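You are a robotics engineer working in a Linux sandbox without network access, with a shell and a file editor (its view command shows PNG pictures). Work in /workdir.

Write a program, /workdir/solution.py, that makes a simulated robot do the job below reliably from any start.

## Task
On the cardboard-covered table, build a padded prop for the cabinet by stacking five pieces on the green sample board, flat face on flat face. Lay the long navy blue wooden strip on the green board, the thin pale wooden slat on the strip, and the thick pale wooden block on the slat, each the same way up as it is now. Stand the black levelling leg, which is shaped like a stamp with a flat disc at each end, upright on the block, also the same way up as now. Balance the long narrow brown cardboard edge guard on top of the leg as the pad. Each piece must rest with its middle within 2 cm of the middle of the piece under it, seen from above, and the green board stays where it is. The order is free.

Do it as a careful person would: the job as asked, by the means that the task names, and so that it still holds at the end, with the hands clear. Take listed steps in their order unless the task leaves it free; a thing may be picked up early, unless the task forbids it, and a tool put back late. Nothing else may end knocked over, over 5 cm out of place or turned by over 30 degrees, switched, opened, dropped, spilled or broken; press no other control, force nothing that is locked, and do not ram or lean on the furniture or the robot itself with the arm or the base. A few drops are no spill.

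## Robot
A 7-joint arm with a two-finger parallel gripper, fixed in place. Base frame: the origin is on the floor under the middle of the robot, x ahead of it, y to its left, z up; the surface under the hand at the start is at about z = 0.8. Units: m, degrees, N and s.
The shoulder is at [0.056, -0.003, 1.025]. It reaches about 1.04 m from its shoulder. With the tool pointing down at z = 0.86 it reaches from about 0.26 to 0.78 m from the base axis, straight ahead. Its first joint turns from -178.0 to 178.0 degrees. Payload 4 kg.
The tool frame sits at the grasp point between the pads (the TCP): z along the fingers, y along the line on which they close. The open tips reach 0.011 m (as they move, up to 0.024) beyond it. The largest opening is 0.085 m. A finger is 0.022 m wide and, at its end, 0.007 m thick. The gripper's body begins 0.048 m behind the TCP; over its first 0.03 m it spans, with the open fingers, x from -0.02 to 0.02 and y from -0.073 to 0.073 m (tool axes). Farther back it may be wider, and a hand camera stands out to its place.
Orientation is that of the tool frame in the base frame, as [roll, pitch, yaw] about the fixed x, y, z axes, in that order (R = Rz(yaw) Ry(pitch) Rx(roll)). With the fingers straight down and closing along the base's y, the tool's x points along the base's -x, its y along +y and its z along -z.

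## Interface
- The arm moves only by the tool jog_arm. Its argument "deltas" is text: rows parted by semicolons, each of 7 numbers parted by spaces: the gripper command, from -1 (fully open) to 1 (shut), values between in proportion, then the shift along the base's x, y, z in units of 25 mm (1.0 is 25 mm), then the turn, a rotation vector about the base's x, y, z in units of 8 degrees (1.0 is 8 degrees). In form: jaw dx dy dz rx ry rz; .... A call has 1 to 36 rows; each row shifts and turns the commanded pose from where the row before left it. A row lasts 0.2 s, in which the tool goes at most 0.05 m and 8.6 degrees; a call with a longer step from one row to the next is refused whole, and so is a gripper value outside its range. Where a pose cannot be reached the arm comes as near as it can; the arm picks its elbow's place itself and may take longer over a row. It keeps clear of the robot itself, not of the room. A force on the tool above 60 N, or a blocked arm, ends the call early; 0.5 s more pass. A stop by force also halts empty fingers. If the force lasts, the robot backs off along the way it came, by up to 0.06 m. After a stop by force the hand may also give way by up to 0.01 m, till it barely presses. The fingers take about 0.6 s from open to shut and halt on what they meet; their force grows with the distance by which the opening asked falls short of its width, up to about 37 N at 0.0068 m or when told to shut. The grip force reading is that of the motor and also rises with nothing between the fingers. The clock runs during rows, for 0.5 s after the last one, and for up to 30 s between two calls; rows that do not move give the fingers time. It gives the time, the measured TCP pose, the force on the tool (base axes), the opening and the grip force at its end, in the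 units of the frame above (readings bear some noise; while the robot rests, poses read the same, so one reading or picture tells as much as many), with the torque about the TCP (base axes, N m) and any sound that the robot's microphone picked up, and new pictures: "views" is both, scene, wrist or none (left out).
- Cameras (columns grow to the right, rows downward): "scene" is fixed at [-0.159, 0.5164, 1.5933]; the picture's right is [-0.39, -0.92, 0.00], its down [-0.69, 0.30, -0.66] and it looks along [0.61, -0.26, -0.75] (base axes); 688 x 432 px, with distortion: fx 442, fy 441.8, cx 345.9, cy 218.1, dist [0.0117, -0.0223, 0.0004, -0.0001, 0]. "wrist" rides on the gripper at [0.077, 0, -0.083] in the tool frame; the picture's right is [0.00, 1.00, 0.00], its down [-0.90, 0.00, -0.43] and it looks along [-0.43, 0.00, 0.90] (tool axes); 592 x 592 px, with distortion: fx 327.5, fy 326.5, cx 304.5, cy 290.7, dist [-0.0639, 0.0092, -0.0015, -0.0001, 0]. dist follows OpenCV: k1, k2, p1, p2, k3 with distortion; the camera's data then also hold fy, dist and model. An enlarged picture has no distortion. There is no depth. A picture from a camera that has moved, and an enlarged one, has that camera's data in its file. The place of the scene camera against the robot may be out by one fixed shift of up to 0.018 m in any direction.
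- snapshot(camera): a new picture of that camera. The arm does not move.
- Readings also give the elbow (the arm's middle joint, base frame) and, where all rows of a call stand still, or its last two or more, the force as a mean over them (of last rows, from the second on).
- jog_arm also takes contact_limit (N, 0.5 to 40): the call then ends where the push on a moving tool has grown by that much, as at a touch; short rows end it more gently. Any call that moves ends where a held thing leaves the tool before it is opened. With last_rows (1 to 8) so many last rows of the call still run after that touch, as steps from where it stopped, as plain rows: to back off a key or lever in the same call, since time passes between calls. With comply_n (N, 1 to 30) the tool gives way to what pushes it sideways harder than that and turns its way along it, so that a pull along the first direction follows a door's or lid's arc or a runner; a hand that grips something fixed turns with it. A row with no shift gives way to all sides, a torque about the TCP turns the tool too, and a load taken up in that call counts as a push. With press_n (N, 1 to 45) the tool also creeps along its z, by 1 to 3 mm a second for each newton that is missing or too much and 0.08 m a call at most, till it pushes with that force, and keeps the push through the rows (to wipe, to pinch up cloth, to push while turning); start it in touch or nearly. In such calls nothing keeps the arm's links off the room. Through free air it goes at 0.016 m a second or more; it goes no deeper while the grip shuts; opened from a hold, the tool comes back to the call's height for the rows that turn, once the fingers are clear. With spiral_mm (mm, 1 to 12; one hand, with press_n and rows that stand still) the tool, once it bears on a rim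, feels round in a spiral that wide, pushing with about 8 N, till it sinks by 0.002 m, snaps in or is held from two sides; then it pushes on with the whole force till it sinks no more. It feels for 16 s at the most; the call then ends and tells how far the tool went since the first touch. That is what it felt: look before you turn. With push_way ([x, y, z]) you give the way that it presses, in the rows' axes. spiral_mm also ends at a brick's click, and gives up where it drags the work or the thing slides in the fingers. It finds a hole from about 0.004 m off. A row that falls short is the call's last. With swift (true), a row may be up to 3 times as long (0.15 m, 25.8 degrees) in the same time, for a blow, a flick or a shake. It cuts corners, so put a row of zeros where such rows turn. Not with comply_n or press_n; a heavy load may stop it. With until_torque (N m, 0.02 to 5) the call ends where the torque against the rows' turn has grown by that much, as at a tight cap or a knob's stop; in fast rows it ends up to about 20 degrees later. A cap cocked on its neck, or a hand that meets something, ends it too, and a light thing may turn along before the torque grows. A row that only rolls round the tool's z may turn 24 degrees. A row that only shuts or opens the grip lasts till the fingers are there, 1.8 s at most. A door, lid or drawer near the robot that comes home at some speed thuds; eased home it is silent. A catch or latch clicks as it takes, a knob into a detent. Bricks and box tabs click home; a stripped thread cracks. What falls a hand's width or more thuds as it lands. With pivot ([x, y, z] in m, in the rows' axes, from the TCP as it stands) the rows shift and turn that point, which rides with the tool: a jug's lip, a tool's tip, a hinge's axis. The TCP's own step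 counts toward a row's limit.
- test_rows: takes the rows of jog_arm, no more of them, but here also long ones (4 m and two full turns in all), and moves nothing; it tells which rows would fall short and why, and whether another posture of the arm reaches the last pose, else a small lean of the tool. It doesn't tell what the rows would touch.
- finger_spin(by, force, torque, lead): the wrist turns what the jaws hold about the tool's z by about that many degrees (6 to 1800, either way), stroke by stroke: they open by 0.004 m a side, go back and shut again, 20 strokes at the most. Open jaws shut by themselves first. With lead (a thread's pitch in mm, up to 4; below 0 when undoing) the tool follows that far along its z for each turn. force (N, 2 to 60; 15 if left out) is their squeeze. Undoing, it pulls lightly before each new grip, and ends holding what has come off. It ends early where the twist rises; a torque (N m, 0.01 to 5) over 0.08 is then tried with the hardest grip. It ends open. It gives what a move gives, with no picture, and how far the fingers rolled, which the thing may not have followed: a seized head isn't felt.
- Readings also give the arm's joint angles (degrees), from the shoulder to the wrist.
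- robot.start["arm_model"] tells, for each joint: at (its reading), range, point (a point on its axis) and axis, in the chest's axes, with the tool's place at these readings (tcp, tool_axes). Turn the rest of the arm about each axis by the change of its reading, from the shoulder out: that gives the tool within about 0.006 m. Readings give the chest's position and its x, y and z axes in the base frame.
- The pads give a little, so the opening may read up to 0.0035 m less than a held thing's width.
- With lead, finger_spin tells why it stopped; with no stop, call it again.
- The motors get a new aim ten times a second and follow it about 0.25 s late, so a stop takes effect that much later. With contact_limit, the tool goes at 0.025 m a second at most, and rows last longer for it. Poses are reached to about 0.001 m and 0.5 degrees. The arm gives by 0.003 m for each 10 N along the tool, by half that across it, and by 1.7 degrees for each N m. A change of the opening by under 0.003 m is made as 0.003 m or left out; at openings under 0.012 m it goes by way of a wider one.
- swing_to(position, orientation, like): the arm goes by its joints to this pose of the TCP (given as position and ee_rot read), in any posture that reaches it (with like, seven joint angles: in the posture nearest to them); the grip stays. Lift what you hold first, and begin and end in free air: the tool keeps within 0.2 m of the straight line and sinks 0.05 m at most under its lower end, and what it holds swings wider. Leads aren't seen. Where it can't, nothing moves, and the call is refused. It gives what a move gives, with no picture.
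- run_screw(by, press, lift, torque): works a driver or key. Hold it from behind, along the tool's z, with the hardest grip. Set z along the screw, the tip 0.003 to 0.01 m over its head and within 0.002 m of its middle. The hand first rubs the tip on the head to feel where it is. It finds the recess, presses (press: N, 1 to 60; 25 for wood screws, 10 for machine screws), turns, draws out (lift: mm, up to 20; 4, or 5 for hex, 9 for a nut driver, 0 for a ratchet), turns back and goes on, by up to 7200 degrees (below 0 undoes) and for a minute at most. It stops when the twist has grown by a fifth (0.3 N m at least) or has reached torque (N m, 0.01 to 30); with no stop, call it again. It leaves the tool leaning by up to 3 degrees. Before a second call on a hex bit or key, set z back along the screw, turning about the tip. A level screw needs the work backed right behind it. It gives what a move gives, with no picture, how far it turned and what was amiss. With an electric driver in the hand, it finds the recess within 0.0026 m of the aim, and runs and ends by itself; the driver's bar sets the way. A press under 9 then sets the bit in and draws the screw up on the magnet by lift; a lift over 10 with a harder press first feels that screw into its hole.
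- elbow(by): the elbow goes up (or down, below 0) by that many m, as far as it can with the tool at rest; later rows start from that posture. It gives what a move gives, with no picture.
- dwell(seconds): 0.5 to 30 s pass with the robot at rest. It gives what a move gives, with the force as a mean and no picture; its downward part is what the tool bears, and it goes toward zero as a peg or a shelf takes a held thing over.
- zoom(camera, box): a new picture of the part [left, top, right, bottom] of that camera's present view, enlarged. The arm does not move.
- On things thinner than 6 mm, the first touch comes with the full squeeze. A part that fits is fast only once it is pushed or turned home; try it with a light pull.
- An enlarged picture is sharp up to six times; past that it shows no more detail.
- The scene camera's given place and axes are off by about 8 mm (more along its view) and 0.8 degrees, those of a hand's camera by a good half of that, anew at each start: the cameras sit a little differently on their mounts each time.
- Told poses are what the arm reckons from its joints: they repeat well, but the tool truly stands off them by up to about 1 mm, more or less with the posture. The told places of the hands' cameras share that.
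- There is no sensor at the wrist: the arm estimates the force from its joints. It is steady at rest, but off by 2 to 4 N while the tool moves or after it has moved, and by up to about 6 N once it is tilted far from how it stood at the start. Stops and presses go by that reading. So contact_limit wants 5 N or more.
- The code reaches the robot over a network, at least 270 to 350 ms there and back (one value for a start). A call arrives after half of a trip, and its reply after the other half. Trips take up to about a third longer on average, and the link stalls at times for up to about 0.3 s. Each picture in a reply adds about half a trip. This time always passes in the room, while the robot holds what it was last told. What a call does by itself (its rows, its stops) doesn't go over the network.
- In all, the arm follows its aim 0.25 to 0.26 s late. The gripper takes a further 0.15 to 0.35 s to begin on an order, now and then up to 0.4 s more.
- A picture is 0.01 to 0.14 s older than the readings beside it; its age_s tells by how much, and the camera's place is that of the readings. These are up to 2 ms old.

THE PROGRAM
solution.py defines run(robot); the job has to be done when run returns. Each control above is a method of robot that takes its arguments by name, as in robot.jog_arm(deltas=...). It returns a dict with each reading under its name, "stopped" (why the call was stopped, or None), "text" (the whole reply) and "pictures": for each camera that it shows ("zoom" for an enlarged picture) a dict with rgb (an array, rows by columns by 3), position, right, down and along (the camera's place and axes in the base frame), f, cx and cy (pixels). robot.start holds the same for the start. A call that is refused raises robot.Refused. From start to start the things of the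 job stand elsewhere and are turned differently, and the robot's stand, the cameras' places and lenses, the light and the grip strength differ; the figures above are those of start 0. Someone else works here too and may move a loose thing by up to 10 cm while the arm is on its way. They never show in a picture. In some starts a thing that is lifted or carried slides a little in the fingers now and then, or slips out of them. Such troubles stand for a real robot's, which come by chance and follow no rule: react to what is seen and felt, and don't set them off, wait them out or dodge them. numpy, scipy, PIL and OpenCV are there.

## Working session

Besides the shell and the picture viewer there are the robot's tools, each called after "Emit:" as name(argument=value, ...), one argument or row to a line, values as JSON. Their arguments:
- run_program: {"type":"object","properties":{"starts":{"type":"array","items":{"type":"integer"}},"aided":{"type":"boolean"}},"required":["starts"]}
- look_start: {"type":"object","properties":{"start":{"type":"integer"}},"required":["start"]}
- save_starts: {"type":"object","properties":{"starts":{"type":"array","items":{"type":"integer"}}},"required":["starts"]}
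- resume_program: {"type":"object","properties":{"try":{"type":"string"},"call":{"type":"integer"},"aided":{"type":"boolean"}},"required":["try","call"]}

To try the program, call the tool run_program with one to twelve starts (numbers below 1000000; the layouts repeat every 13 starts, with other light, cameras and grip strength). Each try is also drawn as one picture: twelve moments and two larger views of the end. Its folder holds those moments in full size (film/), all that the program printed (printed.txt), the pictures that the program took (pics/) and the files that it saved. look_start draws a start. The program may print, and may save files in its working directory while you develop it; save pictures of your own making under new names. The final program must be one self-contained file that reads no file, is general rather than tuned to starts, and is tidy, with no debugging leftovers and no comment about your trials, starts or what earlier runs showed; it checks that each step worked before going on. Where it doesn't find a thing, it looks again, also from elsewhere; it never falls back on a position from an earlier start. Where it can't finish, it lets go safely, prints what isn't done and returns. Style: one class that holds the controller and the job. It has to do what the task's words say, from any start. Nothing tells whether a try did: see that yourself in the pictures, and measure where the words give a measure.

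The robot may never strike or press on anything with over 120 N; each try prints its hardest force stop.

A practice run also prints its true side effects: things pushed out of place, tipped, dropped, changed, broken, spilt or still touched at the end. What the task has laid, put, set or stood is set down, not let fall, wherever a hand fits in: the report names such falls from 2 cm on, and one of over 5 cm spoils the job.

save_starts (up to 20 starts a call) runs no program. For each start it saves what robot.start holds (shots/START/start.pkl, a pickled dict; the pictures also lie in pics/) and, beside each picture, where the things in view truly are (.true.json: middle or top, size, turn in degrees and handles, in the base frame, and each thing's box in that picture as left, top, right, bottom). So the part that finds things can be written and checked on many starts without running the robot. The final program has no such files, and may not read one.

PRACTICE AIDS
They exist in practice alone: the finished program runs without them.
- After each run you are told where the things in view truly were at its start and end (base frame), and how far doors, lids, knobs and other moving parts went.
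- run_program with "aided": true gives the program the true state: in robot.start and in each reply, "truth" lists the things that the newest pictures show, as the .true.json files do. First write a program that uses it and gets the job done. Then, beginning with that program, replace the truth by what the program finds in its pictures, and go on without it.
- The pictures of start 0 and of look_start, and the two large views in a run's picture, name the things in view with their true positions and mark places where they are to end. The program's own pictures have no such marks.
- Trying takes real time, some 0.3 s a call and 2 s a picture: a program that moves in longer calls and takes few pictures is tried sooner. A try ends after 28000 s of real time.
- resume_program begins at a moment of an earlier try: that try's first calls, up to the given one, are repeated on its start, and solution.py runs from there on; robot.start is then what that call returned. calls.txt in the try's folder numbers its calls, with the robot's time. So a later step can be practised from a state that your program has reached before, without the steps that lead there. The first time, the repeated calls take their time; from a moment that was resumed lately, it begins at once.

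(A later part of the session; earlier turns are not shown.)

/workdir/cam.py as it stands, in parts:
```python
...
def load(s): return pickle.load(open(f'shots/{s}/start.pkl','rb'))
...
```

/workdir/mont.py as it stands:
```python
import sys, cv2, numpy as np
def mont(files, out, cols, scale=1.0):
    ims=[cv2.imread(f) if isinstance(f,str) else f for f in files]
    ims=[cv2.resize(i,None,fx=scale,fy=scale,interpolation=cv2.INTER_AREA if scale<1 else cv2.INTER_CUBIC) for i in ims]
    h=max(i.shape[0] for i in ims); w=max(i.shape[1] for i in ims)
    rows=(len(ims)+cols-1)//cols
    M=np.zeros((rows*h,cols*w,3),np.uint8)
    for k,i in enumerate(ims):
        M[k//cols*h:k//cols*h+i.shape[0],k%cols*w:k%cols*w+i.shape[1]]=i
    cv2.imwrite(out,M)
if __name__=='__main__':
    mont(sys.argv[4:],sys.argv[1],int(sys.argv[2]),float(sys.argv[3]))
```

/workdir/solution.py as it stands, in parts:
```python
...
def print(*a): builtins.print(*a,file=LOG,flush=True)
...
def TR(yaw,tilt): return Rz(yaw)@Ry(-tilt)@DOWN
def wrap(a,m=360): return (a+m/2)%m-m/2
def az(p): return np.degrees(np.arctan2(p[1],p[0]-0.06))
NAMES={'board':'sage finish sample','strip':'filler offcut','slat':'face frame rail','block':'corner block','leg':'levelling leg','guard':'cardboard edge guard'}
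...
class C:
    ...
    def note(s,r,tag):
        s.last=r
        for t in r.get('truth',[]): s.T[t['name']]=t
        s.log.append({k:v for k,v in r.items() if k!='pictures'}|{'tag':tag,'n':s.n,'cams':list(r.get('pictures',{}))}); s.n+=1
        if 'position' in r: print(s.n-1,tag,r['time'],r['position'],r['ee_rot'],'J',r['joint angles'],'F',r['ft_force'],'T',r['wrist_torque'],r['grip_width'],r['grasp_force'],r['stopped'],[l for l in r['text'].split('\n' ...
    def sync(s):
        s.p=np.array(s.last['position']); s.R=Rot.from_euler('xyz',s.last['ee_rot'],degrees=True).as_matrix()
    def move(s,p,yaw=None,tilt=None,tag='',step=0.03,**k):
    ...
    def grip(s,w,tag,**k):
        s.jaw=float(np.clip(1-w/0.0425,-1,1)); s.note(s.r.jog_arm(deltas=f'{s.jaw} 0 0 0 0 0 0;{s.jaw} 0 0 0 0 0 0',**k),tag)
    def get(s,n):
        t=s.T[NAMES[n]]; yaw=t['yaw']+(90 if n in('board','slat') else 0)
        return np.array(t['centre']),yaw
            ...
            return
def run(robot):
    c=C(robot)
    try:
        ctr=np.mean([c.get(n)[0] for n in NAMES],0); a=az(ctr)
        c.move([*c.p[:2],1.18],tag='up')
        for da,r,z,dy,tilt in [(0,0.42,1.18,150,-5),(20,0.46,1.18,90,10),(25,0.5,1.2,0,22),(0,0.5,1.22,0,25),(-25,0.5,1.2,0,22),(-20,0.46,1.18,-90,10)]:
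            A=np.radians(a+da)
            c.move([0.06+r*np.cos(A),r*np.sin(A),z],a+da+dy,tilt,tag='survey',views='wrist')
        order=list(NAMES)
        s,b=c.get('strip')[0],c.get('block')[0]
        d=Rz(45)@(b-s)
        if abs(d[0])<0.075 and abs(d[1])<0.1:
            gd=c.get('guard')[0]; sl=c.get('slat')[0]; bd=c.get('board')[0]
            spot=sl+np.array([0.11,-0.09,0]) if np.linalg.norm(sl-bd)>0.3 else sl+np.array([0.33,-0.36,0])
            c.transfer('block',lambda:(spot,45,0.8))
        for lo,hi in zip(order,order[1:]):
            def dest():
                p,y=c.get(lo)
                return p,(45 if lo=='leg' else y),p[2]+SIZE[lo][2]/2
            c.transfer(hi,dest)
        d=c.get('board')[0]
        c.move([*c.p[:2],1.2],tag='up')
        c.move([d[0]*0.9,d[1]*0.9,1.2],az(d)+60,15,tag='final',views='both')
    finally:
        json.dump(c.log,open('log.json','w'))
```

```bash
cd /workdir; cat > tr.py <<'E'
import json,sys,numpy as np,data
from scipy.spatial.transform import Rotation as Rot
np.set_printoptions(precision=1,suppress=True,linewidth=200)
def show(d,only=None,thr=None):
    log=json.load(open(d+'/log.json')); T={}; ref=None
    for e in log:
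        for t in e.get('truth',[]): T[t['name']]=t
        w=e['tag'].split()
        if len(w)<2 or w[1] not in data.NAMES or (only and w[1]!=only): continue
        if w[0] not in('grip','lift','lift2','carry','carry2','low','touch','release'): continue
        t=T[data.NAMES[w[1]]]
        rel=(np.array(t['centre'])-e['position'])*1000
        R=Rot.from_euler('xyz',e['ee_rot'],degrees=True).as_matrix()
        x=R[:,0].copy(); x[2]=0; x/=np.linalg.norm(x); rel=np.array([rel@x,rel@np.cross([0,0,1],x),rel[2]])
        tl=t['tilt']-(90 if w[1]=='slat' else 0)
        if w[0]=='grip': ref=rel
        if thr is None or np.linalg.norm(rel-ref)>thr or abs(tl)>1 or (e['stopped'] and w[0]!='touch'):
            print(d[-7:],e['n'],e['tag'],e['time'],'z',e['position'][2],'rel',rel-ref,'tilt',tl,'foot',t['foot_top_z'][0],'w',e['grip_width'],e['grasp_force'],(e['stopped'] or '')[:70],[l[:80] for l in e['text'].split('\n') if any(k in l for k in('sound','hear','thud','reach'))])
if __name__=='__main__':
    for d in sys.argv[1:]: show(d,thr=2.5)
E
python3 tr.py runs/005_start{1,2,3,4,5,6,7,8,9,10,11,12} | cut -c1-230 | head -90
```

```text
_start1 32 carry slat 76.6 z 0.9332 rel [ 0.3 -0.6 -4.8] tilt 0 foot 0.906 w 0.06 20.8  []
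_start1 33 carry2 slat 80.2 z 0.9331 rel [-0.3 -0.7 -4.7] tilt 0 foot 0.905 w 0.06 20.3  []
_start1 34 low slat 82.5 z 0.8638 rel [-0.4 -0.1 -4.4] tilt 0 foot 0.836 w 0.06 20.6  []
_start1 35 touch slat 85.5 z 0.8584 rel [-0.1 -0.2 -5. ] tilt 0 foot 0.831 w 0.06 20.7 stopped in row 10: the force on the tool changed by as much as was ask []
_start1 36 release slat 87.5 z 0.8584 rel [-0.2 -0.3 -5. ] tilt 0 foot 0.831 w 0.0852 0.0  []
_start1 61 lift2 leg 145.0 z 1.0413 rel [-0.1 -0.3 -6.5] tilt 1 foot 0.933 w 0.0597 20.1  []
_start1 62 carry leg 146.7 z 1.0404 rel [ -26.5   50.4 -145.6] tilt 85 foot 0.79 w 0.0252 3.2 stopped in row 5: the held thing left the tool; the commanded pose is  ['heard: thud']
_start1 63 carry2 leg 150.2 z 1.0417 rel [ 270.2  158.9 -147.9] tilt 86 foot 0.792 w 0.0 16.4  []
_start1 72 grip leg 168.8 z 0.8932 rel [0. 0. 0.] tilt 86 foot 0.792 w 0.0 17.1  []
_start1 73 lift leg 170.6 z 0.9236 rel [  0.2  -0.7 -30.4] tilt 86 foot 0.792 w 0.0 17.0  []
_start1 74 lift2 leg 172.6 z 1.041 rel [   0.5   -0.2 -147.8] tilt 86 foot 0.792 w 0.0 17.4  []
_start1 75 carry leg 174.8 z 1.0411 rel [ 144.    62.7 -147.9] tilt 86 foot 0.792 w 0.0 17.2  []
_start1 76 carry2 leg 177.3 z 1.041 rel [ 272.   156.  -147.8] tilt 86 foot 0.792 w 0.0 17.3  []
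_start1 85 grip leg 195.8 z 0.8921 rel [0. 0. 0.] tilt 86 foot 0.792 w 0.0 17.2  []
_start1 86 lift leg 197.6 z 0.922 rel [ -0.1   1.  -29.9] tilt 86 foot 0.792 w 0.0 17.2  []
_start1 87 lift2 leg 199.6 z 1.0402 rel [   0.2    0.7 -148.1] tilt 86 foot 0.792 w 0.0 17.1  []
_start1 88 carry leg 201.8 z 1.0406 rel [ 144.1   64.  -148.5] tilt 86 foot 0.792 w 0.0 17.1  []
_start1 89 carry2 leg 204.3 z 1.0403 rel [ 271.1  157.3 -148.2] tilt 86 foot 0.792 w 0.0 17.0  []
_start1 98 grip leg 223.1 z 0.8918 rel [0. 0. 0.] tilt 86 foot 0.792 w 0.0 17.1  []
_start1 99 lift leg 224.8 z 0.9214 rel [ -0.2  -0.2 -29.6] tilt 86 foot 0.792 w 0.0 17.4  []
_start1 100 lift2 leg 226.9 z 1.0404 rel [  -0.6    0.2 -148.6] tilt 86 foot 0.792 w 0.0 17.1  []
_start1 101 carry leg 229.2 z 1.0392 rel [ 143.4   62.2 -147.4] tilt 86 foot 0.792 w 0.0 17.0  []
_start1 102 carry2 leg 231.7 z 1.0398 rel [ 271.4  157.4 -148. ] tilt 86 foot 0.792 w 0.0 17.2  []
_start1 112 lift guard 252.5 z 0.8619 rel [ 0.4 -0.2  0.8] tilt 2 foot 0.826 w 0.0279 4.6  []
_start1 113 lift2 guard 254.5 z 0.9736 rel [-0.3 -0.8  0.1] tilt 2 foot 0.937 w 0.0279 4.8  []
_start1 114 carry guard 256.3 z 0.9727 rel [-0.5 -0.4 -1. ] tilt 2 foot 0.936 w 0.0279 4.3  []
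_start1 115 carry2 guard 258.5 z 0.9717 rel [-5.5  0.1 -4. ] tilt 1 foot 0.935 w 0.0279 4.2  []
_start1 116 low guard 260.2 z 0.9506 rel [-12.6   0.2  -8.9] tilt 10 foot 0.887 w 0.0279 4.2  []
_start1 117 touch guard 263.8 z 0.9398 rel [-15.8  -0.1  -2.1] tilt 0 foot 0.906 w 0.0279 4.5  []
_start1 118 release guard 265.6 z 0.9374 rel [-15.1  -0.6   0.3] tilt 0 foot 0.906 w 0.0585 0.1  []
_start5 48 carry2 block 121.4 z 0.9652 rel [ 0.4  0.1 -6.3] tilt 1 foot 0.902 w 0.0441 28.0  []
_start5 49 low block 123.8 z 0.9183 rel [ 0.3  0.8 -6.4] tilt 1 foot 0.855 w 0.0441 28.3  []
_start5 50 touch block 127.2 z 0.9127 rel [-0.2  0.2 -5.8] tilt 1 foot 0.85 w 0.0441 27.7 stopped in row 11: the force on the tool changed by as much as was ask []
_start5 51 release block 129.0 z 0.9127 rel [ 0.6 -0.2 -6.8] tilt 0 foot 0.85 w 0.0745 0.0  []
_start5 60 lift leg 148.7 z 0.9346 rel [  2.7  -9.1 -27.8] tilt 3 foot 0.804 w 0.0475 0.1  []
_start5 61 lift2 leg 149.6 z 0.9349 rel [  3.4 -11.3 -30.1] tilt 0 foot 0.804 w 0.0 20.3 stopped in row 1: the held thing left the tool; the commanded pose is  []
_start5 62 carry leg 152.2 z 1.041 rel [ 193.7  -19.6 -136.2] tilt 0 foot 0.804 w 0.0 20.6  []
_start5 63 carry2 leg 155.1 z 1.0413 rel [ 383.3  -33.8 -136.5] tilt 0 foot 0.804 w 0.0 20.5  []
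_start6 15 lift block 36.6 z 0.8851 rel [ -0.4   0.8 -30.3] tilt 0 foot 0.8 w 0.0333 1.3 stopped in row 4: the held thing left the tool; the commanded pose is  []
_start6 16 lift2 block 38.4 z 0.9646 rel [  -1.9    0.8 -109.8] tilt 0 foot 0.8 w 0.0 19.9  []
_start6 17 carry block 40.6 z 0.9647 rel [ 127.2  -77.4 -109.9] tilt 0 foot 0.8 w 0.0 20.1  []
_start6 18 carry2 block 43.2 z 0.9645 rel [  67.9 -291.5 -109.7] tilt 0 foot 0.8 w 0.0 20.5  []
_start6 61 carry2 slat 141.4 z 0.9318 rel [-1.1  0.8 -6.3] tilt 0 foot 0.905 w 0.06 24.4  []
_start6 62 low slat 143.8 z 0.8635 rel [-0.   0.2 -6. ] tilt 0 foot 0.836 w 0.06 24.8  []
_start6 63 touch slat 147.2 z 0.858 rel [-0.6  0.  -6.5] tilt 0 foot 0.831 w 0.06 24.4 stopped in row 12: the force on the tool changed by as much as was ask []
_start6 64 release slat 148.8 z 0.858 rel [-0.4  0.  -6.5] tilt 0 foot 0.831 w 0.0853 0.0  []
_start6 75 carry block 171.7 z 0.9643 rel [ 0.3  0.4 -7.4] tilt 0 foot 0.902 w 0.044 24.4  []
_start6 76 carry2 block 174.1 z 0.9642 rel [ 0.7 -0.2 -7.3] tilt 0 foot 0.902 w 0.044 25.1  []
_start6 77 low block 176.3 z 0.9181 rel [-0.1 -0.2 -7.2] tilt 0 foot 0.856 w 0.044 24.8  []
_start6 78 touch block 179.7 z 0.9118 rel [ 0.1 -0.2 -6.9] tilt 0 foot 0.85 w 0.044 24.7 stopped in row 12: the force on the tool changed by as much as was ask []
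_start6 79 release block 181.7 z 0.9118 rel [-0.1 -0.2 -6.9] tilt 0 foot 0.85 w 0.0745 0.1  []
_start6 89 lift2 leg 203.6 z 1.0419 rel [   8.7   96.3 -159.9] tilt 94 foot 0.785 w 0.0465 2.1 stopped in row 5: the held thing left the tool; the commanded pose is  ['heard: thud']
_start6 90 carry leg 206.2 z 1.0413 rel [  50.1  317.8 -159.3] tilt 94 foot 0.785 w 0.0 18.0  []
_start6 91 carry2 leg 209.4 z 1.0413 rel [ -82.6  551.5 -159.3] tilt 94 foot 0.785 w 0.0 18.6  []
_start6 100 grip leg 229.5 z 0.8823 rel [0. 0. 0.] tilt 94 foot 0.785 w 0.0 18.6  []
_start6 101 lift leg 231.4 z 0.9129 rel [  0.3  -0.3 -30.6] tilt 94 foot 0.785 w 0.0 18.6  []
_start6 102 lift2 leg 233.6 z 1.0411 rel [   0.4   -0.5 -158.8] tilt 94 foot 0.785 w 0.0 18.2  []
_start6 103 carry leg 236.6 z 1.041 rel [  92.4  279.8 -158.7] tilt 94 foot 0.785 w 0.0 19.0  []
_start6 104 carry2 leg 240.0 z 1.0408 rel [ -72.9  581.  -158.5] tilt 94 foot 0.785 w 0.0 19.2  []
_start6 113 grip leg 261.2 z 0.8822 rel [0. 0. 0.] tilt 94 foot 0.785 w 0.0 20.1  []
_start6 114 lift leg 263.1 z 0.9128 rel [  0.1   0.3 -30.6] tilt 94 foot 0.785 w 0.0 19.5  []
_start6 115 lift2 leg 265.2 z 1.041 rel [   0.2   -0.5 -158.8] tilt 94 foot 0.785 w 0.0 20.0  []
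_start6 116 carry leg 268.3 z 1.0412 rel [  90.1  261.7 -159. ] tilt 94 foot 0.785 w 0.0 20.0  []
_start6 117 carry2 leg 271.9 z 1.0408 rel [ -61.8  550.8 -158.6] tilt 94 foot 0.785 w 0.0 19.5  []
_start6 126 grip leg 292.4 z 0.8827 rel [0. 0. 0.] tilt 94 foot 0.785 w 0.0 18.7  []
_start6 127 lift leg 294.2 z 0.9127 rel [ -0.1   0.2 -30. ] tilt 94 foot 0.785 w 0.0 18.8  []
_start6 128 lift2 leg 296.4 z 1.0406 rel [  -0.6    0.1 -157.9] tilt 94 foot 0.785 w 0.0 18.2  []
_start6 129 carry leg 299.5 z 1.0412 rel [  91.9  269.6 -158.5] tilt 94 foot 0.785 w 0.0 18.1  []
_start6 130 carry2 leg 302.8 z 1.0412 rel [ -63.   566.7 -158.5] tilt 94 foot 0.785 w 0.0 18.6  []
_start6 146 release guard 339.3 z 0.9105 rel [ -2.5  10.4 -28.2] tilt 5 foot 0.843 w 0.0585 0.0  []
_start7 64 grip leg 146.6 z 0.9036 rel [0. 0. 0.] tilt 5 foot 0.799 w 0.0568 25.9  []
_start7 65 lift leg 148.5 z 0.9335 rel [0.2 0.6 0.1] tilt 5 foot 0.829 w 0.0568 26.0  []
_start7 66 lift2 leg 150.6 z 1.0399 rel [0.3 0.1 0.7] tilt 5 foot 0.936 w 0.0568 25.4  []
_start7 67 carry leg 152.6 z 1.04 rel [-0.1  0.9  0.6] tilt 5 foot 0.936 w 0.0552 22.3  []
_start7 68 carry2 leg 155.1 z 1.0404 rel [-0.6  0.4  0.2] tilt 5 foot 0.936 w 0.0552 21.4  []
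_start7 69 low leg 156.9 z 1.0165 rel [-0.4  0.1  0.1] tilt 5 foot 0.912 w 0.0552 21.8  []
_start7 70 touch leg 159.5 z 1.0131 rel [-0.6 -0.3  0.5] tilt 5 foot 0.909 w 0.0552 21.8 stopped in row 8: the force on the tool changed by as much as was aske []
_start7 71 release leg 161.2 z 1.0131 rel [ 0.8 -0.4 -2.5] tilt 0 foot 0.91 w 0.0851 0.0  []
_start8 16 lift2 strip 36.5 z 0.9281 rel [-0.1  0.1 -3.5] tilt 0 foot 0.907 w 0.076 34.8  []
_start8 17 carry strip 38.7 z 0.9285 rel [ 0.3  0.  -3.9] tilt 0 foot 0.907 w 0.076 34.6  []
_start8 18 carry2 strip 41.2 z 0.9282 rel [ 0.1 -0.5 -3.6] tilt 0 foot 0.907 w 0.076 34.4  []
_start8 19 low strip 43.8 z 0.8381 rel [ 0.6 -0.2 -3.5] tilt 0 foot 0.817 w 0.076 34.2  []
_start8 20 touch strip 46.7 z 0.8326 rel [ 0.3  0.3 -3. ] tilt 0 foot 0.812 w 0.076 34.6 stopped in row 10: the force on the tool changed by as much as was ask []
_start8 21 release strip 48.4 z 0.8327 rel [ 0.4  0.4 -4.1] tilt 0 foot 0.812 w 0.0853 0.1  []
start11 16 lift2 block 36.0 z 0.9649 rel [  -2.4   -5.4 -109.6] tilt 0 foot 0.8 w 0.0331 0.0 stopped in row 4: the held thing left the tool; the commanded pose is  ['heard: thud']
start11 17 carry block 38.3 z 0.9643 rel [  23.9   38.8 -109. ] tilt 0 foot 0.8 w 0.0 29.2  []
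start11 18 carry2 block 40.9 z 0.9642 rel [  93.3   18.1 -108.9] tilt 0 foot 0.8 w 0.0 28.9  []
start11 76 carry2 block 178.2 z 0.9646 rel [ 0.1 -0.7 -5.6] tilt 0 foot 0.904 w 0.0439 35.5  []
start11 77 low block 180.4 z 0.9166 rel [-0.8 -0.1 -5.6] tilt 0 foot 0.856 w 0.0439 35.0  []
start11 78 touch block 183.5 z 0.9108 rel [-0.1 -0.3 -5.8] tilt 0 foot 0.85 w 0.0439 34.7 stopped in row 10: the force on the tool changed by as much as was ask []
```

```bash
cd /workdir; python3 tr.py runs/005_start{11,12,2,3,4,9,10} | cut -c1-200 | grep -v -e 'touch' -e release -e 'low ' | tail -n +4| head -50; grep -h -e 'grip guard' -e 'grip strip' -e 'grip leg' runs/005_start*/trace.txt | sed 's/.*grip \([a-z]*\) .*\] \(0\.[0-9]* [0-9.]*\) None.*/\1 \2/' | tr '\n' ';'; for i in 1 2 3 4 5 6 7 8 9 10 11 12; do grep -c 'out of reach' runs/005_start$i/trace.txt; done | tr '\n' ' '
```

```text
start11 76 carry2 block 178.2 z 0.9646 rel [ 0.1 -0.7 -5.6] tilt 0 foot 0.904 w 0.0439 35.5  []
start11 89 lift2 leg 207.0 z 1.0148 rel [  12.9   -1.  -110. ] tilt 0 foot 0.804 w 0.0 0.0 stopped in row 4: the held thing left the tool; the commanded pose is  []
start11 90 carry leg 209.4 z 1.0409 rel [ 189.5   50.  -136.1] tilt 0 foot 0.804 w 0.0 27.2  []
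start11 91 carry2 leg 212.3 z 1.0411 rel [ 357.1  130.9 -136.3] tilt 0 foot 0.804 w 0.0 27.1  []
start11 101 lift leg 234.0 z 0.9345 rel [  6.2   0.4 -30.2] tilt 0 foot 0.804 w 0.0444 0.2 stopped in row 4: the held thing left the tool; the commanded pose is  []
start11 102 lift2 leg 236.0 z 1.041 rel [   6.1    1.3 -136.7] tilt 0 foot 0.804 w 0.0 28.1  []
start11 103 carry leg 238.5 z 1.0406 rel [ 189.4   51.7 -136.3] tilt 0 foot 0.804 w 0.0 27.9  []
start11 104 carry2 leg 241.3 z 1.0405 rel [ 361.7  133.  -136.2] tilt 0 foot 0.804 w 0.0 27.6  []
start11 114 lift leg 262.4 z 0.9356 rel [  3.5   3.9 -30.7] tilt 0 foot 0.804 w 0.0444 2.0 stopped in row 4: the held thing left the tool; the commanded pose is  []
start11 115 lift2 leg 264.4 z 1.0408 rel [   3.7    5.1 -135.9] tilt 0 foot 0.804 w 0.0 26.2  []
start11 116 carry leg 266.9 z 1.041 rel [ 190.    55.8 -136.1] tilt 0 foot 0.804 w 0.0 26.3  []
start11 117 carry2 leg 269.7 z 1.0411 rel [ 366.3  136.5 -136.2] tilt 0 foot 0.804 w 0.0 26.9  []
strip 0.0759 20.7;leg 0.0597 20.7;leg 0.0 17.1;leg 0.0 17.2;leg 0.0 17.1;guard 0.0279 3.8;strip 0.076 27.9;leg 0.0584 28.1;guard 0.028 6.2;strip 0.076 35.7;leg 0.0559 36.0;leg 0.0559 35.6;leg 0.0571 35.8;leg 0.0559 36.1;guard 0.0281 7.7;strip 0.076 36.7;leg 0.0552 37.1;guard 0.0279 8.7;strip 0.0762 36.8;leg 0.0595 36.3;guard 0.0275 7.7;strip 0.0759 22.7;leg 0.0592 22.8;guard 0.028 5.0;strip 0.076 23.8;leg 0.0596 23.8;guard 0.0279 9.0;strip 0.076 28.0;leg 0.0581 28.1;leg 0.0555 27.4;guard 0.0277 8.2;strip 0.076 24.6;leg 0.0587 25.2;leg 0.0 18.6;leg 0.0 20.1;leg 0.0 18.7;guard 0.028 7.3;strip 0.076 25.9;leg 0.0568 25.9;guard 0.028 9.9;strip 0.076 34.7;leg 0.0571 34.6;guard 0.0281 7.4;strip 0.076 40.0;leg 0.0592 39.7;guard 0.0276 11.0;0 0 0 0 0 0 0 0 0 0 0 0 
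```

View /workdir/runs/005_start6/film.png

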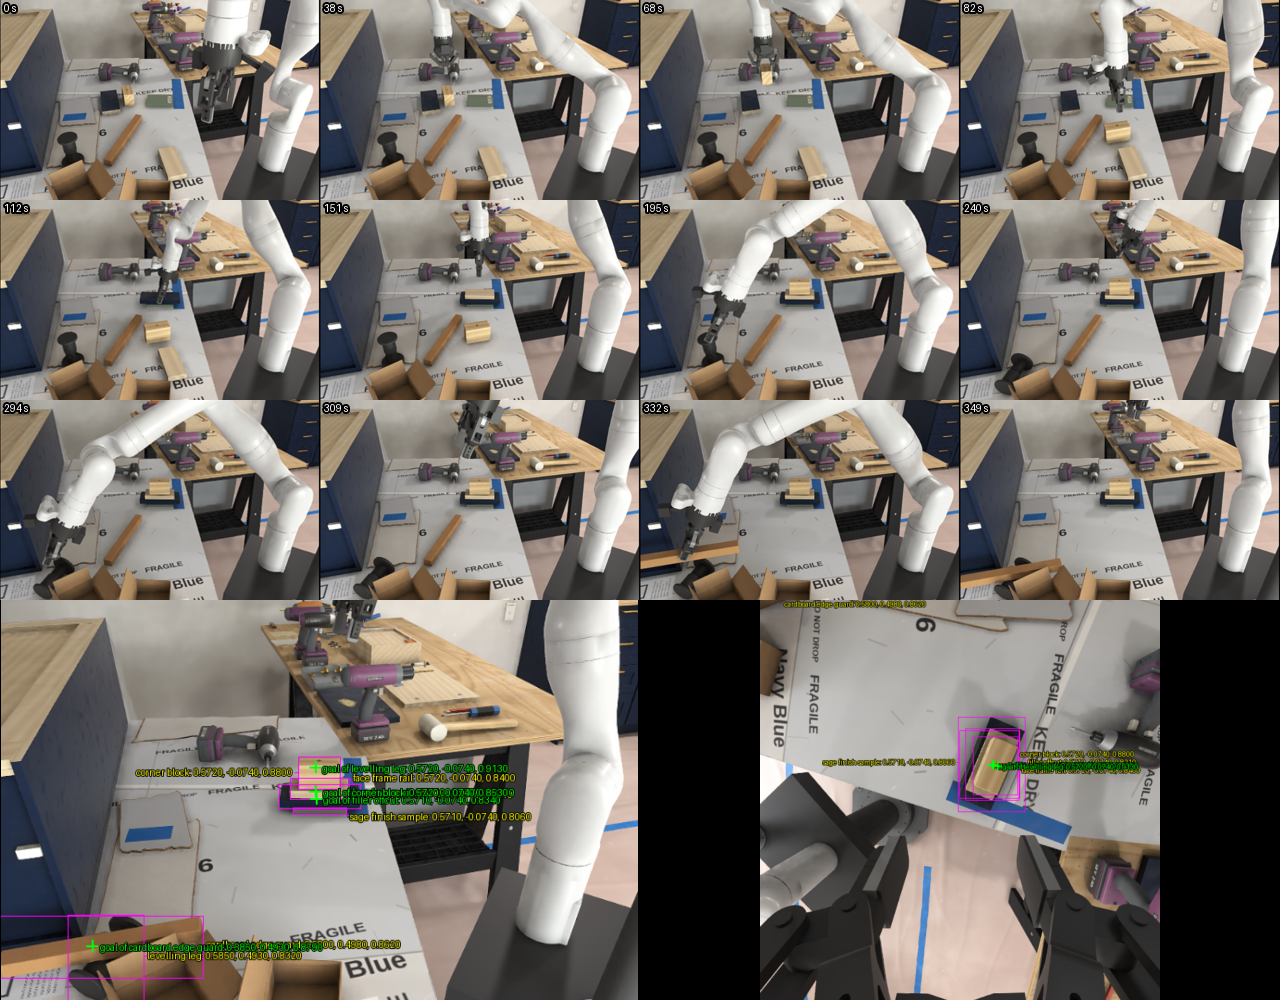

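```bash
cd /workdir; cat > kin.py <<'E'
import numpy as np, cv2
def rodrigues(v): return cv2.Rodrigues(np.asarray(v,float))[0]
def rotvec(R): return cv2.Rodrigues(R)[0].ravel()
class Arm:
    def __init__(s,start):
        m=start['arm_model']; o=np.array(start['chest position'])
        s.q0=np.radians(m['at']); s.lim=np.radians(m['range'])
        s.pt=np.array(m['point'])+o; a=np.array(m['axis']); s.ax=a/np.linalg.norm(a,axis=1,keepdims=True)
        s.p0=np.array(m['tcp'])+o; s.R0=np.array(m['tool_axes']).T
    def fk(s,q):
        R=np.eye(3); t=np.zeros(3); P=np.empty((7,3)); A=np.empty((7,3))
        for i in range(7):
            P[i]=R@s.pt[i]+t; A[i]=R@s.ax[i]
            R=R@rodrigues(s.ax[i]*(q[i]-s.q0[i])); t=P[i]-R@s.pt[i]
        return R@s.p0+t,R@s.R0,P,A
    def step(s,q,p,R,it=3,lock=False):
        for _ in range(it):
            p1,R1,P,A=s.fk(q)
            e=np.r_[p-p1,0.3*rotvec(R@R1.T)]
            J=np.r_[np.cross(A,p1-P).T,0.3*A.T]
            if lock: J[:,2]=0
            dq=J.T@np.linalg.solve(J@J.T+1e-4*np.eye(6),e)
            q=q+dq*min(1,0.4/max(abs(dq).max(),1e-9))
        return q,np.linalg.norm(e)
E
python3 - <<'E'
import json,numpy as np,time
from kin import *
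from scipy.spatial.transform import Rotation as Rot, Slerp
np.set_printoptions(precision=1,suppress=True,linewidth=200)
for s in (4,6):
    log=json.load(open(f'runs/005_start{s}/log.json'))
    arm=Arm(log[0]); prev=log[0]; errs=[]
    t0=time.time()
    for e in log[1:]:
        q=np.radians(e['joint angles']); p,R,_,_=arm.fk(q); Rm=Rot.from_euler('xyz',e['ee_rot'],degrees=True)
        errs.append([np.linalg.norm(p-e['position'])*1000,np.degrees(np.linalg.norm(rotvec(R@Rm.as_matrix().T)))])
        qq=np.radians(prev['joint angles']); sl=Slerp([0,1],Rot.concatenate([Rot.from_euler('xyz',prev['ee_rot'],degrees=True),Rm]))
        for t in np.linspace(0,1,15)[1:]:
            qq,_=arm.step(qq,np.array(prev['position'])*(1-t)+t*np.array(e['position']),sl(t).as_matrix(),2)
        if e['tag'].split()[0] in('over','carry2','hover') and s==4: print(e['tag'],np.array(e['joint angles']),np.degrees(qq-q))
        prev=e
    print(np.max(errs,0),time.time()-t0)
E
```

```text
over strip [ 22.9  46.5  -9.9  41.6   7.3  92.4 -74.6] [-0.3  0.1 -1.  -0.1  0.7  0.1 -0.3]
hover strip [ 21.4  48.7 -11.5  56.5   9.   75.6 -76.4] [ 0.6 -0.2  1.6  0.1 -1.3 -0.2  0.7]
carry2 strip [  7.3  18.7 -38.  112.8  14.3  53.2 -14.5] [ 0.4 -0.2  0.6  0.  -0.4 -0.1  0.4]
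over slat [  55.    26.9  -29.4   80.    13.    76.5 -129.6] [-0.2  0.  -0.2  0.1  0.  -0.1  0. ]
hover slat [  55.3   32.2  -28.3   91.    16.5   61.  -132.7] [ 0.3 -0.1  0.6 -0.  -0.4 -0.1  0.3]
carry2 slat [ -3.6  22.8 -53.7 111.8  21.9  56.6 -22.4] [-0.1 -0.  -0.1 -0.   0.  -0.  -0.1]
over block [ 13.4  31.8 -30.9  72.8  16.2  79.6 -88.4] [-0.4  0.2 -0.7 -0.1  0.4  0.1 -0.3]
hover block [ 12.9  34.9 -30.8  80.6  18.3  69.6 -90.5] [ 0.4 -0.2  0.8  0.  -0.5 -0.1  0.4]
carry2 block [ -9.   21.5 -60.7 108.5  21.2  62.3 -22.1] [ 0.1 -0.2  0.3  0.  -0.2 -0.2  0.2]
over leg [ 18.6  40.1 -48.5  75.7  45.1  48.  -29.8] [ 0.1 -0.1  0.3 -0.  -0.2  0.   0.1]
hover leg [ 19.2  41.2 -46.1  78.8  46.9  43.8 -32.1] [-0.   0.2 -0.4 -0.   0.4  0.2 -0.3]
carry2 leg [ -80.    20.3 -131.6  127.    35.2   39.1  -34. ] [-3.6 -1.1 -1.8 -0.  -2.9 -1.1  3.3]
over guard [ -9.3  48.7 -93.5  78.5  35.1  74.   29.3] [ 0.1 -0.  -0.  -0.1  0.   0.1  0. ]
hover guard [ -9.8  59.  -81.2  98.5  47.3  50.4  25.3] [-0.   0.3 -0.4  0.   0.4  0.3 -0.3]
over guard [ -2.9  46.3 -91.1  79.5  35.2  70.5  23.7] [ 0.1  0.1 -0.3  0.   0.4  0.1 -0.4]
hover guard [ -2.6  56.8 -78.9  99.6  48.8  46.7  17.8] [ 0.1 -0.5  0.6  0.  -0.7 -0.5  0.5]
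over guard [  0.4  45.5 -90.2  79.7  35.6  69.2  20.8] [ 0.1  0.2 -0.2 -0.1  0.3  0.2 -0.2]
hover guard [  1.1  55.4 -77.3  99.8  48.9  44.9  14.7] [ 0.  -0.2  0.2 -0.  -0.2 -0.2  0.2]
carry2 guard [ -70.5   26.6 -128.4  119.4   33.9   51.1  -26.1] [ 0.4  0.2  0.1 -0.   0.4  0.2 -0.4]
[1.2 0.2] 0.46079301834106445
[1.5 0.2] 0.6816234588623047
```

```bash
cd /workdir; cp solution.py aided1.py; python3 - <<'E'
s=open('aided1.py').read()
s=s[:s.index('def run(robot)')]+open('kin.py').read()+'''
def run(robot):
    c=C(robot); arm=Arm(robot.start)
    def swing(p,R,seed):
        q,e=arm.step(np.radians(seed),np.array(p),R,40,lock=True); print('ik',np.degrees(q),e)
        c.note(robot.swing_to(position=[float(v) for v in p],orientation=[float(v) for v in Rot.from_matrix(R).as_euler('xyz',degrees=True)],like=[float(v) for v in np.degrees(q)]),'swing'); c.sync(); print(c.last['text'])
    try:
        sc=robot.start['pictures']['scene']
        p=np.array([0.35,0.45,1.12]); v=p-sc['position']; v/=np.linalg.norm(v)
        z=np.array([0,0,-1.]); z-=v*(z@v); z/=np.linalg.norm(z)
        for x,seed in((v,[55,20,0,80,0,70,-90]),(np.cross(z,v),[55,20,0,80,0,70,0])):
            R=np.stack([x,np.cross(z,x),z],1); swing(p,R,seed)
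            for w in(0.085,0.04):
                c.grip(w,'w')
                m=p-0.1*z-sc['position']; u=sc['cx']+sc['f']*(m@sc['right'])/(m@sc['along']); vv=sc['cy']+sc['f']*(m@sc['down'])/(m@sc['along'])
                r=robot.zoom(camera='scene',box=[int(u-130),int(max(0,vv-110)),int(u+130),int(vv+110)])
        c.grip(0.085,'w')
        l,_=c.get('leg'); a=az(l); tilt=66
        R=TR(a,tilt); g=l+[0,0,0.016]-0.006*R[:,2]
        swing(g-0.12*R[:,2]+[0,0,0.12],R,[a,30,0,110,0,-30,0]); c.yaw=a; c.tilt=tilt
        c.move(g-0.16*R[:,2]+[0,0,0.0],tag='look',views='both')
        c.move(g-0.10*R[:,2],tag='look',views='both')
        c.move(g-0.10*R[:,2]-[0,0,0.04],tilt=80,tag='look',views='both')
        c.move(g-0.06*R[:,2],tilt=tilt,tag='look',views='both')
        c.move(g,tag='at leg',contact_limit=8,step=0.005)
        c.grip(0,'grip leg',views='both'); c.show('leg')
        c.move(g+[0,0,0.04],tag='lift leg',views='both'); c.show('leg')
        c.move(g+[0,0,0.13],tag='lift leg',views='both'); c.show('leg')
        d=c.get('board')[0]
        c.move([d[0],d[1],g[2]+0.13],a+65,tag='carry leg',views='both'); c.show('leg')
        c.move([d[0],d[1],g[2]+0.02],tag='low leg',views='both'); c.show('leg')
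        c.move([d[0],d[1],g[2]-0.005],tag='touch leg',step=0.001,contact_limit=6); c.show('leg')
        c.grip(0.085,'release leg',views='both'); c.show('leg')
        c.move(c.p-0.08*c.R[:,2],tag='away',views='both'); c.move([*c.p[:2],1.15],tag='up')
        gd,y=c.get('guard'); a=az(gd); y=a+wrap(y-a,180); R=TR(y,30)
        swing([gd[0],gd[1],1.12],R,[a,20,0,80,0,50,y-a]); c.yaw=y; c.tilt=30
        g=np.array([gd[0],gd[1],0.803+0.0055+0.0244*0.866])+0.012*np.array([-np.cos(np.radians(y)),-np.sin(np.radians(y)),0])
        c.move(g+[0,0,0.08],tag='hover',views='wrist')
        c.move(g,tag='at guard',contact_limit=8,step=0.005)
        c.grip(0,'grip guard',views='wrist')
        c.move(g+[0,0,0.03],tag='lift guard',views='wrist'); c.show('guard')
        c.move(g-[0,0,0.01],tag='touch guard',step=0.001,contact_limit=6)
        c.grip(0.06,'release guard'); c.move(g+[0,0,0.1],tag='away')
    finally:
        json.dump(c.log,open('log.json','w'))
'''
open('solution.py','w').write(s)
E
```

```text
(no output)
```

Emit:
run_program(
  starts=[5],
  aided=true,
)

```text
start 5: the program ran to its end; ended at 117 s after 35 calls; force stops 0; side effects: none; picture: runs/006_start5/film.png
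truly, at the start (base frame, m): filler offcut middle [0.629, 0.335, 0.809], turned -45.0 degrees; sage finish sample middle [0.326, 0.302, 0.806], turned 25.0 degrees; face frame rail middle [0.23, 0.492, 0.809], turned 45.0 degrees; corner block middle [0.527, 0.123, 0.83], turned -45.0 degrees; levelling leg middle [0.593, 0.574, 0.855], turned 151.0 degrees; cardboard edge guard middle [0.435, 0.47, 0.813], turned -77.0 degrees
truly, at the end (base frame, m): filler offcut middle [0.629, 0.335, 0.809], turned -45.0 degrees; sage finish sample middle [0.326, 0.302, 0.806], turned 25.0 degrees; face frame rail middle [0.23, 0.492, 0.809], turned 45.0 degrees; corner block middle [0.527, 0.123, 0.83], turned -45.0 degrees; levelling leg middle [0.323, 0.307, 0.863], turned -136.0 degrees; cardboard edge guard middle [0.434, 0.471, 0.813], turned -77.0 degrees; small hardware box middle [0.365, 0.739, 0.847], turned -23.0 degrees; small hardware box middle [0.196, 0.688, 0.849], turned -63.0 degrees
truly, parts that move: impact driver trigger slides from 0 (shut) to 8 (open) mm: -0 at the start, -0 to -0 on the way, -0 at the end
```

```bash
cd /workdir; grep -v -e '^      err' -e '^chest' -e '^time' -e '^posit' -e '^ee_' -e '^ft_' -e '^wrist_' -e '^gr' -e '^elbow' -e '^joint' runs/006_start5/trace.txt | sed 's/ T \[[^]]*\]//' | cut -c1-200; P=runs/006_start5/pics; python3 mont.py v/a.png 2 1 $P/*zoom.png; python3 mont.py v/b.png 4 0.6 $(ls $P/*wrist.png | tail -n +2| sed -n '1,7p;9p;11,14p')
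```

```text
0 start 0.0 [0.2099, 0.3119, 1.1196] [180.0, 0.0, -180.0] J [63.5, 4.4, -0.7, 88.4, 0.1, 87.2, 115.8] F [0.0, 0.0, 0.0] 0.0851 0.0 None []
ik [ 42.5123  30.6798   0.      57.1632 -25.8358  93.9212 -86.8373] 2.3551386880256624e-16
1 swing 11.1 [0.3502, 0.4504, 1.1199] [-179.7, 26.0, -42.7] J [42.3, 30.6, -0.3, 57.4, -25.9, 93.6, -86.6] F [-0.5, 2.8, 1.7] 0.0851 0.1 None []
2 w 12.4 [0.35, 0.4503, 1.1201] [-179.7, 26.0, -42.7] J [42.3, 30.5, -0.3, 57.5, -25.9, 93.6, -86.6] F [-0.5, 2.9, 1.7] 0.0851 0.1 None []
3 w 15.0 [0.3501, 0.4503, 1.12] [-179.7, 26.0, -42.7] J [42.3, 30.6, -0.3, 57.4, -25.9, 93.6, -86.6] F [-0.4, 2.8, 1.7] 0.0403 0.1 None []
ik [ 42.5062  30.6708   0.      57.1829 -25.8354  93.9141 183.1728] 4.47545209131181e-16
4 swing 29.7 [0.3497, 0.4502, 1.1197] [154.2, 0.0, -133.1] J [29.6, 33.0, -27.2, 56.7, -11.2, 90.6, 174.0] F [0.0, 2.1, 2.1] 0.0403 0.0 None []
5 w 32.0 [0.3497, 0.4502, 1.1198] [154.2, 0.0, -133.1] J [29.6, 33.0, -27.2, 56.7, -11.2, 90.6, 174.0] F [0.0, 2.1, 2.1] 0.0851 0.1 None []
6 w 34.4 [0.3498, 0.4502, 1.1198] [154.2, 0.0, -133.1] J [29.6, 33.0, -27.2, 56.7, -11.2, 90.6, 174.0] F [0.0, 2.1, 2.1] 0.0403 0.1 None []
7 w 36.9 [0.3497, 0.4503, 1.1198] [154.2, 0.0, -133.1] J [29.6, 33.0, -27.2, 56.7, -11.2, 90.6, 174.0] F [0.0, 2.1, 2.1] 0.0851 0.1 None []
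ik [ 46.9437  25.2143   0.     113.7513   0.3814 -24.9733  -0.2812] 4.47545209131181e-16
8 swing 46.7 [0.5147, 0.4893, 1.0422] [-180.0, -66.1, 47.2] J [44.9, 25.3, -2.5, 113.8, -0.9, -25.2, 1.8] F [-0.1, -2.9, 1.6] 0.0851 0.1 None []
9 look 48.5 [0.4896, 0.463, 0.9389] [-180.0, -66.1, 47.2] J [46.2, 36.6, -0.9, 125.2, 0.2, -47.8, 0.5] F [0.1, -2.9, 0.9] 0.0851 0.3 None []
10 look 50.4 [0.5271, 0.5038, 0.9135] [180.0, -66.0, 47.3] J [46.4, 43.2, -0.8, 115.1, 0.1, -44.4, 0.5] F [-0.5, -3.2, 0.7] 0.0851 0.2 None []
11 look 52.4 [0.5271, 0.503, 0.8745] [179.2, -79.8, 47.6] J [46.7, 58.8, -0.7, 117.2, -0.4, -75.7, 0.8] F [0.5, -3.9, 1.7] 0.0851 0.1 None []
12 look 54.6 [0.5518, 0.5301, 0.8984] [-179.5, -66.1, 46.7] J [46.1, 47.4, -1.3, 108.0, -0.1, -41.5, 0.8] F [-0.4, -3.3, 0.6] 0.0851 0.0 None []
13 at leg 58.3 [0.5894, 0.5702, 0.8736] [-179.5, -66.0, 46.7] J [46.2, 53.9, -1.1, 96.5, 0.0, -36.4, 0.8] F [0.3, -1.5, 1.2] 0.0851 0.0 None []
14 grip leg 61.1 [0.5891, 0.5702, 0.8743] [-179.5, -66.1, 46.7] J [46.2, 53.9, -1.1, 96.5, -0.1, -36.5, 0.8] F [0.2, -1.5, 1.1] 0.0369 27.5 None []
      truth leg [0.593, 0.574, 0.855] 151.0 0 [0.804, 0.906]
15 lift leg 62.9 [0.589, 0.5698, 0.9146] [-179.5, -66.1, 46.7] J [46.1, 49.2, -1.3, 96.7, -0.2, -31.9, 1.0] F [0.3, -1.6, -0.2] 0.0369 28.1 None []
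      truth leg [0.593, 0.574, 0.895] 151.0 0 [0.844, 0.946]
16 lift leg 65.0 [0.589, 0.5697, 1.0045] [-179.5, -66.1, 46.7] J [46.0, 39.7, -1.4, 94.3, -0.7, -20.2, 1.4] F [0.2, -1.8, 0.1] 0.0365 27.2 None []
      truth leg [0.593, 0.574, 0.985] 151.0 0 [0.934, 1.036]
17 carry leg 69.2 [0.3248, 0.3021, 1.0045] [-179.8, -65.6, 111.7] J [-21.5, 34.8, -38.9, 117.3, 127.4, -60.3, -44.4] F [-0.4, 0.6, 2.3] 0.035 23.5 None []
      truth leg [0.323, 0.307, 0.983] -136.0 1 [0.931, 1.034]
18 low leg 71.5 [0.3249, 0.3022, 0.8936] [-179.5, -65.8, 111.5] J [-18.6, 51.6, -35.7, 120.1, 126.7, -47.4, -29.6] F [1.3, 1.7, 2.6] 0.035 23.6 None []
      truth leg [0.323, 0.307, 0.873] -136.0 1 [0.821, 0.924]
19 touch leg 75.5 [0.3252, 0.3024, 0.8849] [-180.0, -65.6, 112.0] J [-18.3, 52.8, -35.3, 120.1, 126.6, -46.5, -28.4] F [0.9, 1.1, 2.4] 0.035 24.0 stopped in row 14: the force on the tool changed by as
      truth leg [0.323, 0.307, 0.863] -136.0 1 [0.812, 0.915]
20 release leg 77.6 [0.3252, 0.302, 0.885] [-179.7, -65.9, 111.8] J [-18.4, 53.1, -35.2, 120.0, 126.7, -46.8, -28.4] F [0.3, 0.4, 2.6] 0.0851 0.0 None []
      truth leg [0.323, 0.307, 0.863] -136.0 0 [0.812, 0.914]
21 away 79.6 [0.3523, 0.2341, 0.9176] [-179.6, -66.2, 112.0] J [-24.9, 47.6, -30.4, 114.8, 135.4, -60.9, -33.9] F [1.5, 1.6, 3.1] 0.0851 0.0 None []
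22 up 82.7 [0.3526, 0.2343, 1.15] [-179.6, -66.1, 112.0] J [-31.0, 21.6, -36.7, 100.3, 130.9, -89.2, -60.7] F [0.1, -0.4, 2.3] 0.0851 0.1 None []
ik [ 37.7875  29.1948   0.      61.5517 -27.7429  77.2311  68.5558] 2.482534153247273e-16
23 swing 92.1 [0.4351, 0.4702, 1.1198] [179.9, -30.2, 103.0] J [36.7, 29.1, -2.0, 61.8, -26.8, 76.6, 68.1] F [-0.2, 1.6, 1.7] 0.0851 0.1 None []
24 hover 94.8 [0.4376, 0.4577, 0.9093] [-179.6, -29.9, 102.8] J [32.7, 38.1, -6.2, 86.9, -32.7, 47.3, 86.6] F [0.3, 1.5, 3.0] 0.0851 0.0 None []
25 at guard 99.1 [0.4375, 0.4579, 0.8296] [-179.6, -29.9, 102.8] J [30.5, 45.5, -9.9, 90.7, -35.0, 37.1, 93.1] F [0.4, 0.8, 2.7] 0.0851 0.0 None []
26 grip guard 102.0 [0.4376, 0.458, 0.8301] [-179.6, -29.9, 102.9] J [30.5, 45.4, -9.9, 90.7, -34.9, 37.1, 93.1] F [0.2, 1.0, 2.4] 0.0277 28.1 None []
27 lift guard 103.7 [0.4374, 0.4574, 0.8598] [-179.7, -29.9, 102.8] J [32.0, 42.3, -7.4, 89.8, -35.1, 41.1, 91.4] F [0.5, 0.5, 0.9] 0.0277 27.7 None []
      truth guard [0.434, 0.47, 0.843] -77.0 0 [0.83, 0.856]
28 touch guard 110.7 [0.438, 0.4583, 0.8299] [-179.7, -29.9, 102.9] J [31.1, 45.4, -9.0, 90.7, -35.9, 37.4, 93.8] F [-0.5, 0.9, 4.6] 0.0277 27.6 None []
29 touch guard 112.7 [0.4377, 0.4581, 0.8298] [-179.8, -30.1, 102.9] J [30.7, 45.4, -9.4, 90.9, -36.1, 37.1, 94.2] F [-0.9, 1.1, 2.0] 0.0277 27.6 stopped in row 5: the force on the tool changed by as 
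30 release guard 114.5 [0.4377, 0.4583, 0.8299] [179.9, -29.7, 103.1] J [31.3, 45.2, -9.0, 90.9, -35.8, 37.0, 93.7] F [-1.2, 1.3, 2.3] 0.0604 0.3 None []
31 away 116.4 [0.4373, 0.4584, 0.9295] [179.9, -29.7, 103.1] J [32.9, 36.4, -6.4, 85.7, -31.0, 49.3, 84.2] F [-0.3, 1.4, 1.7] 0.0604 0.1 None []
```

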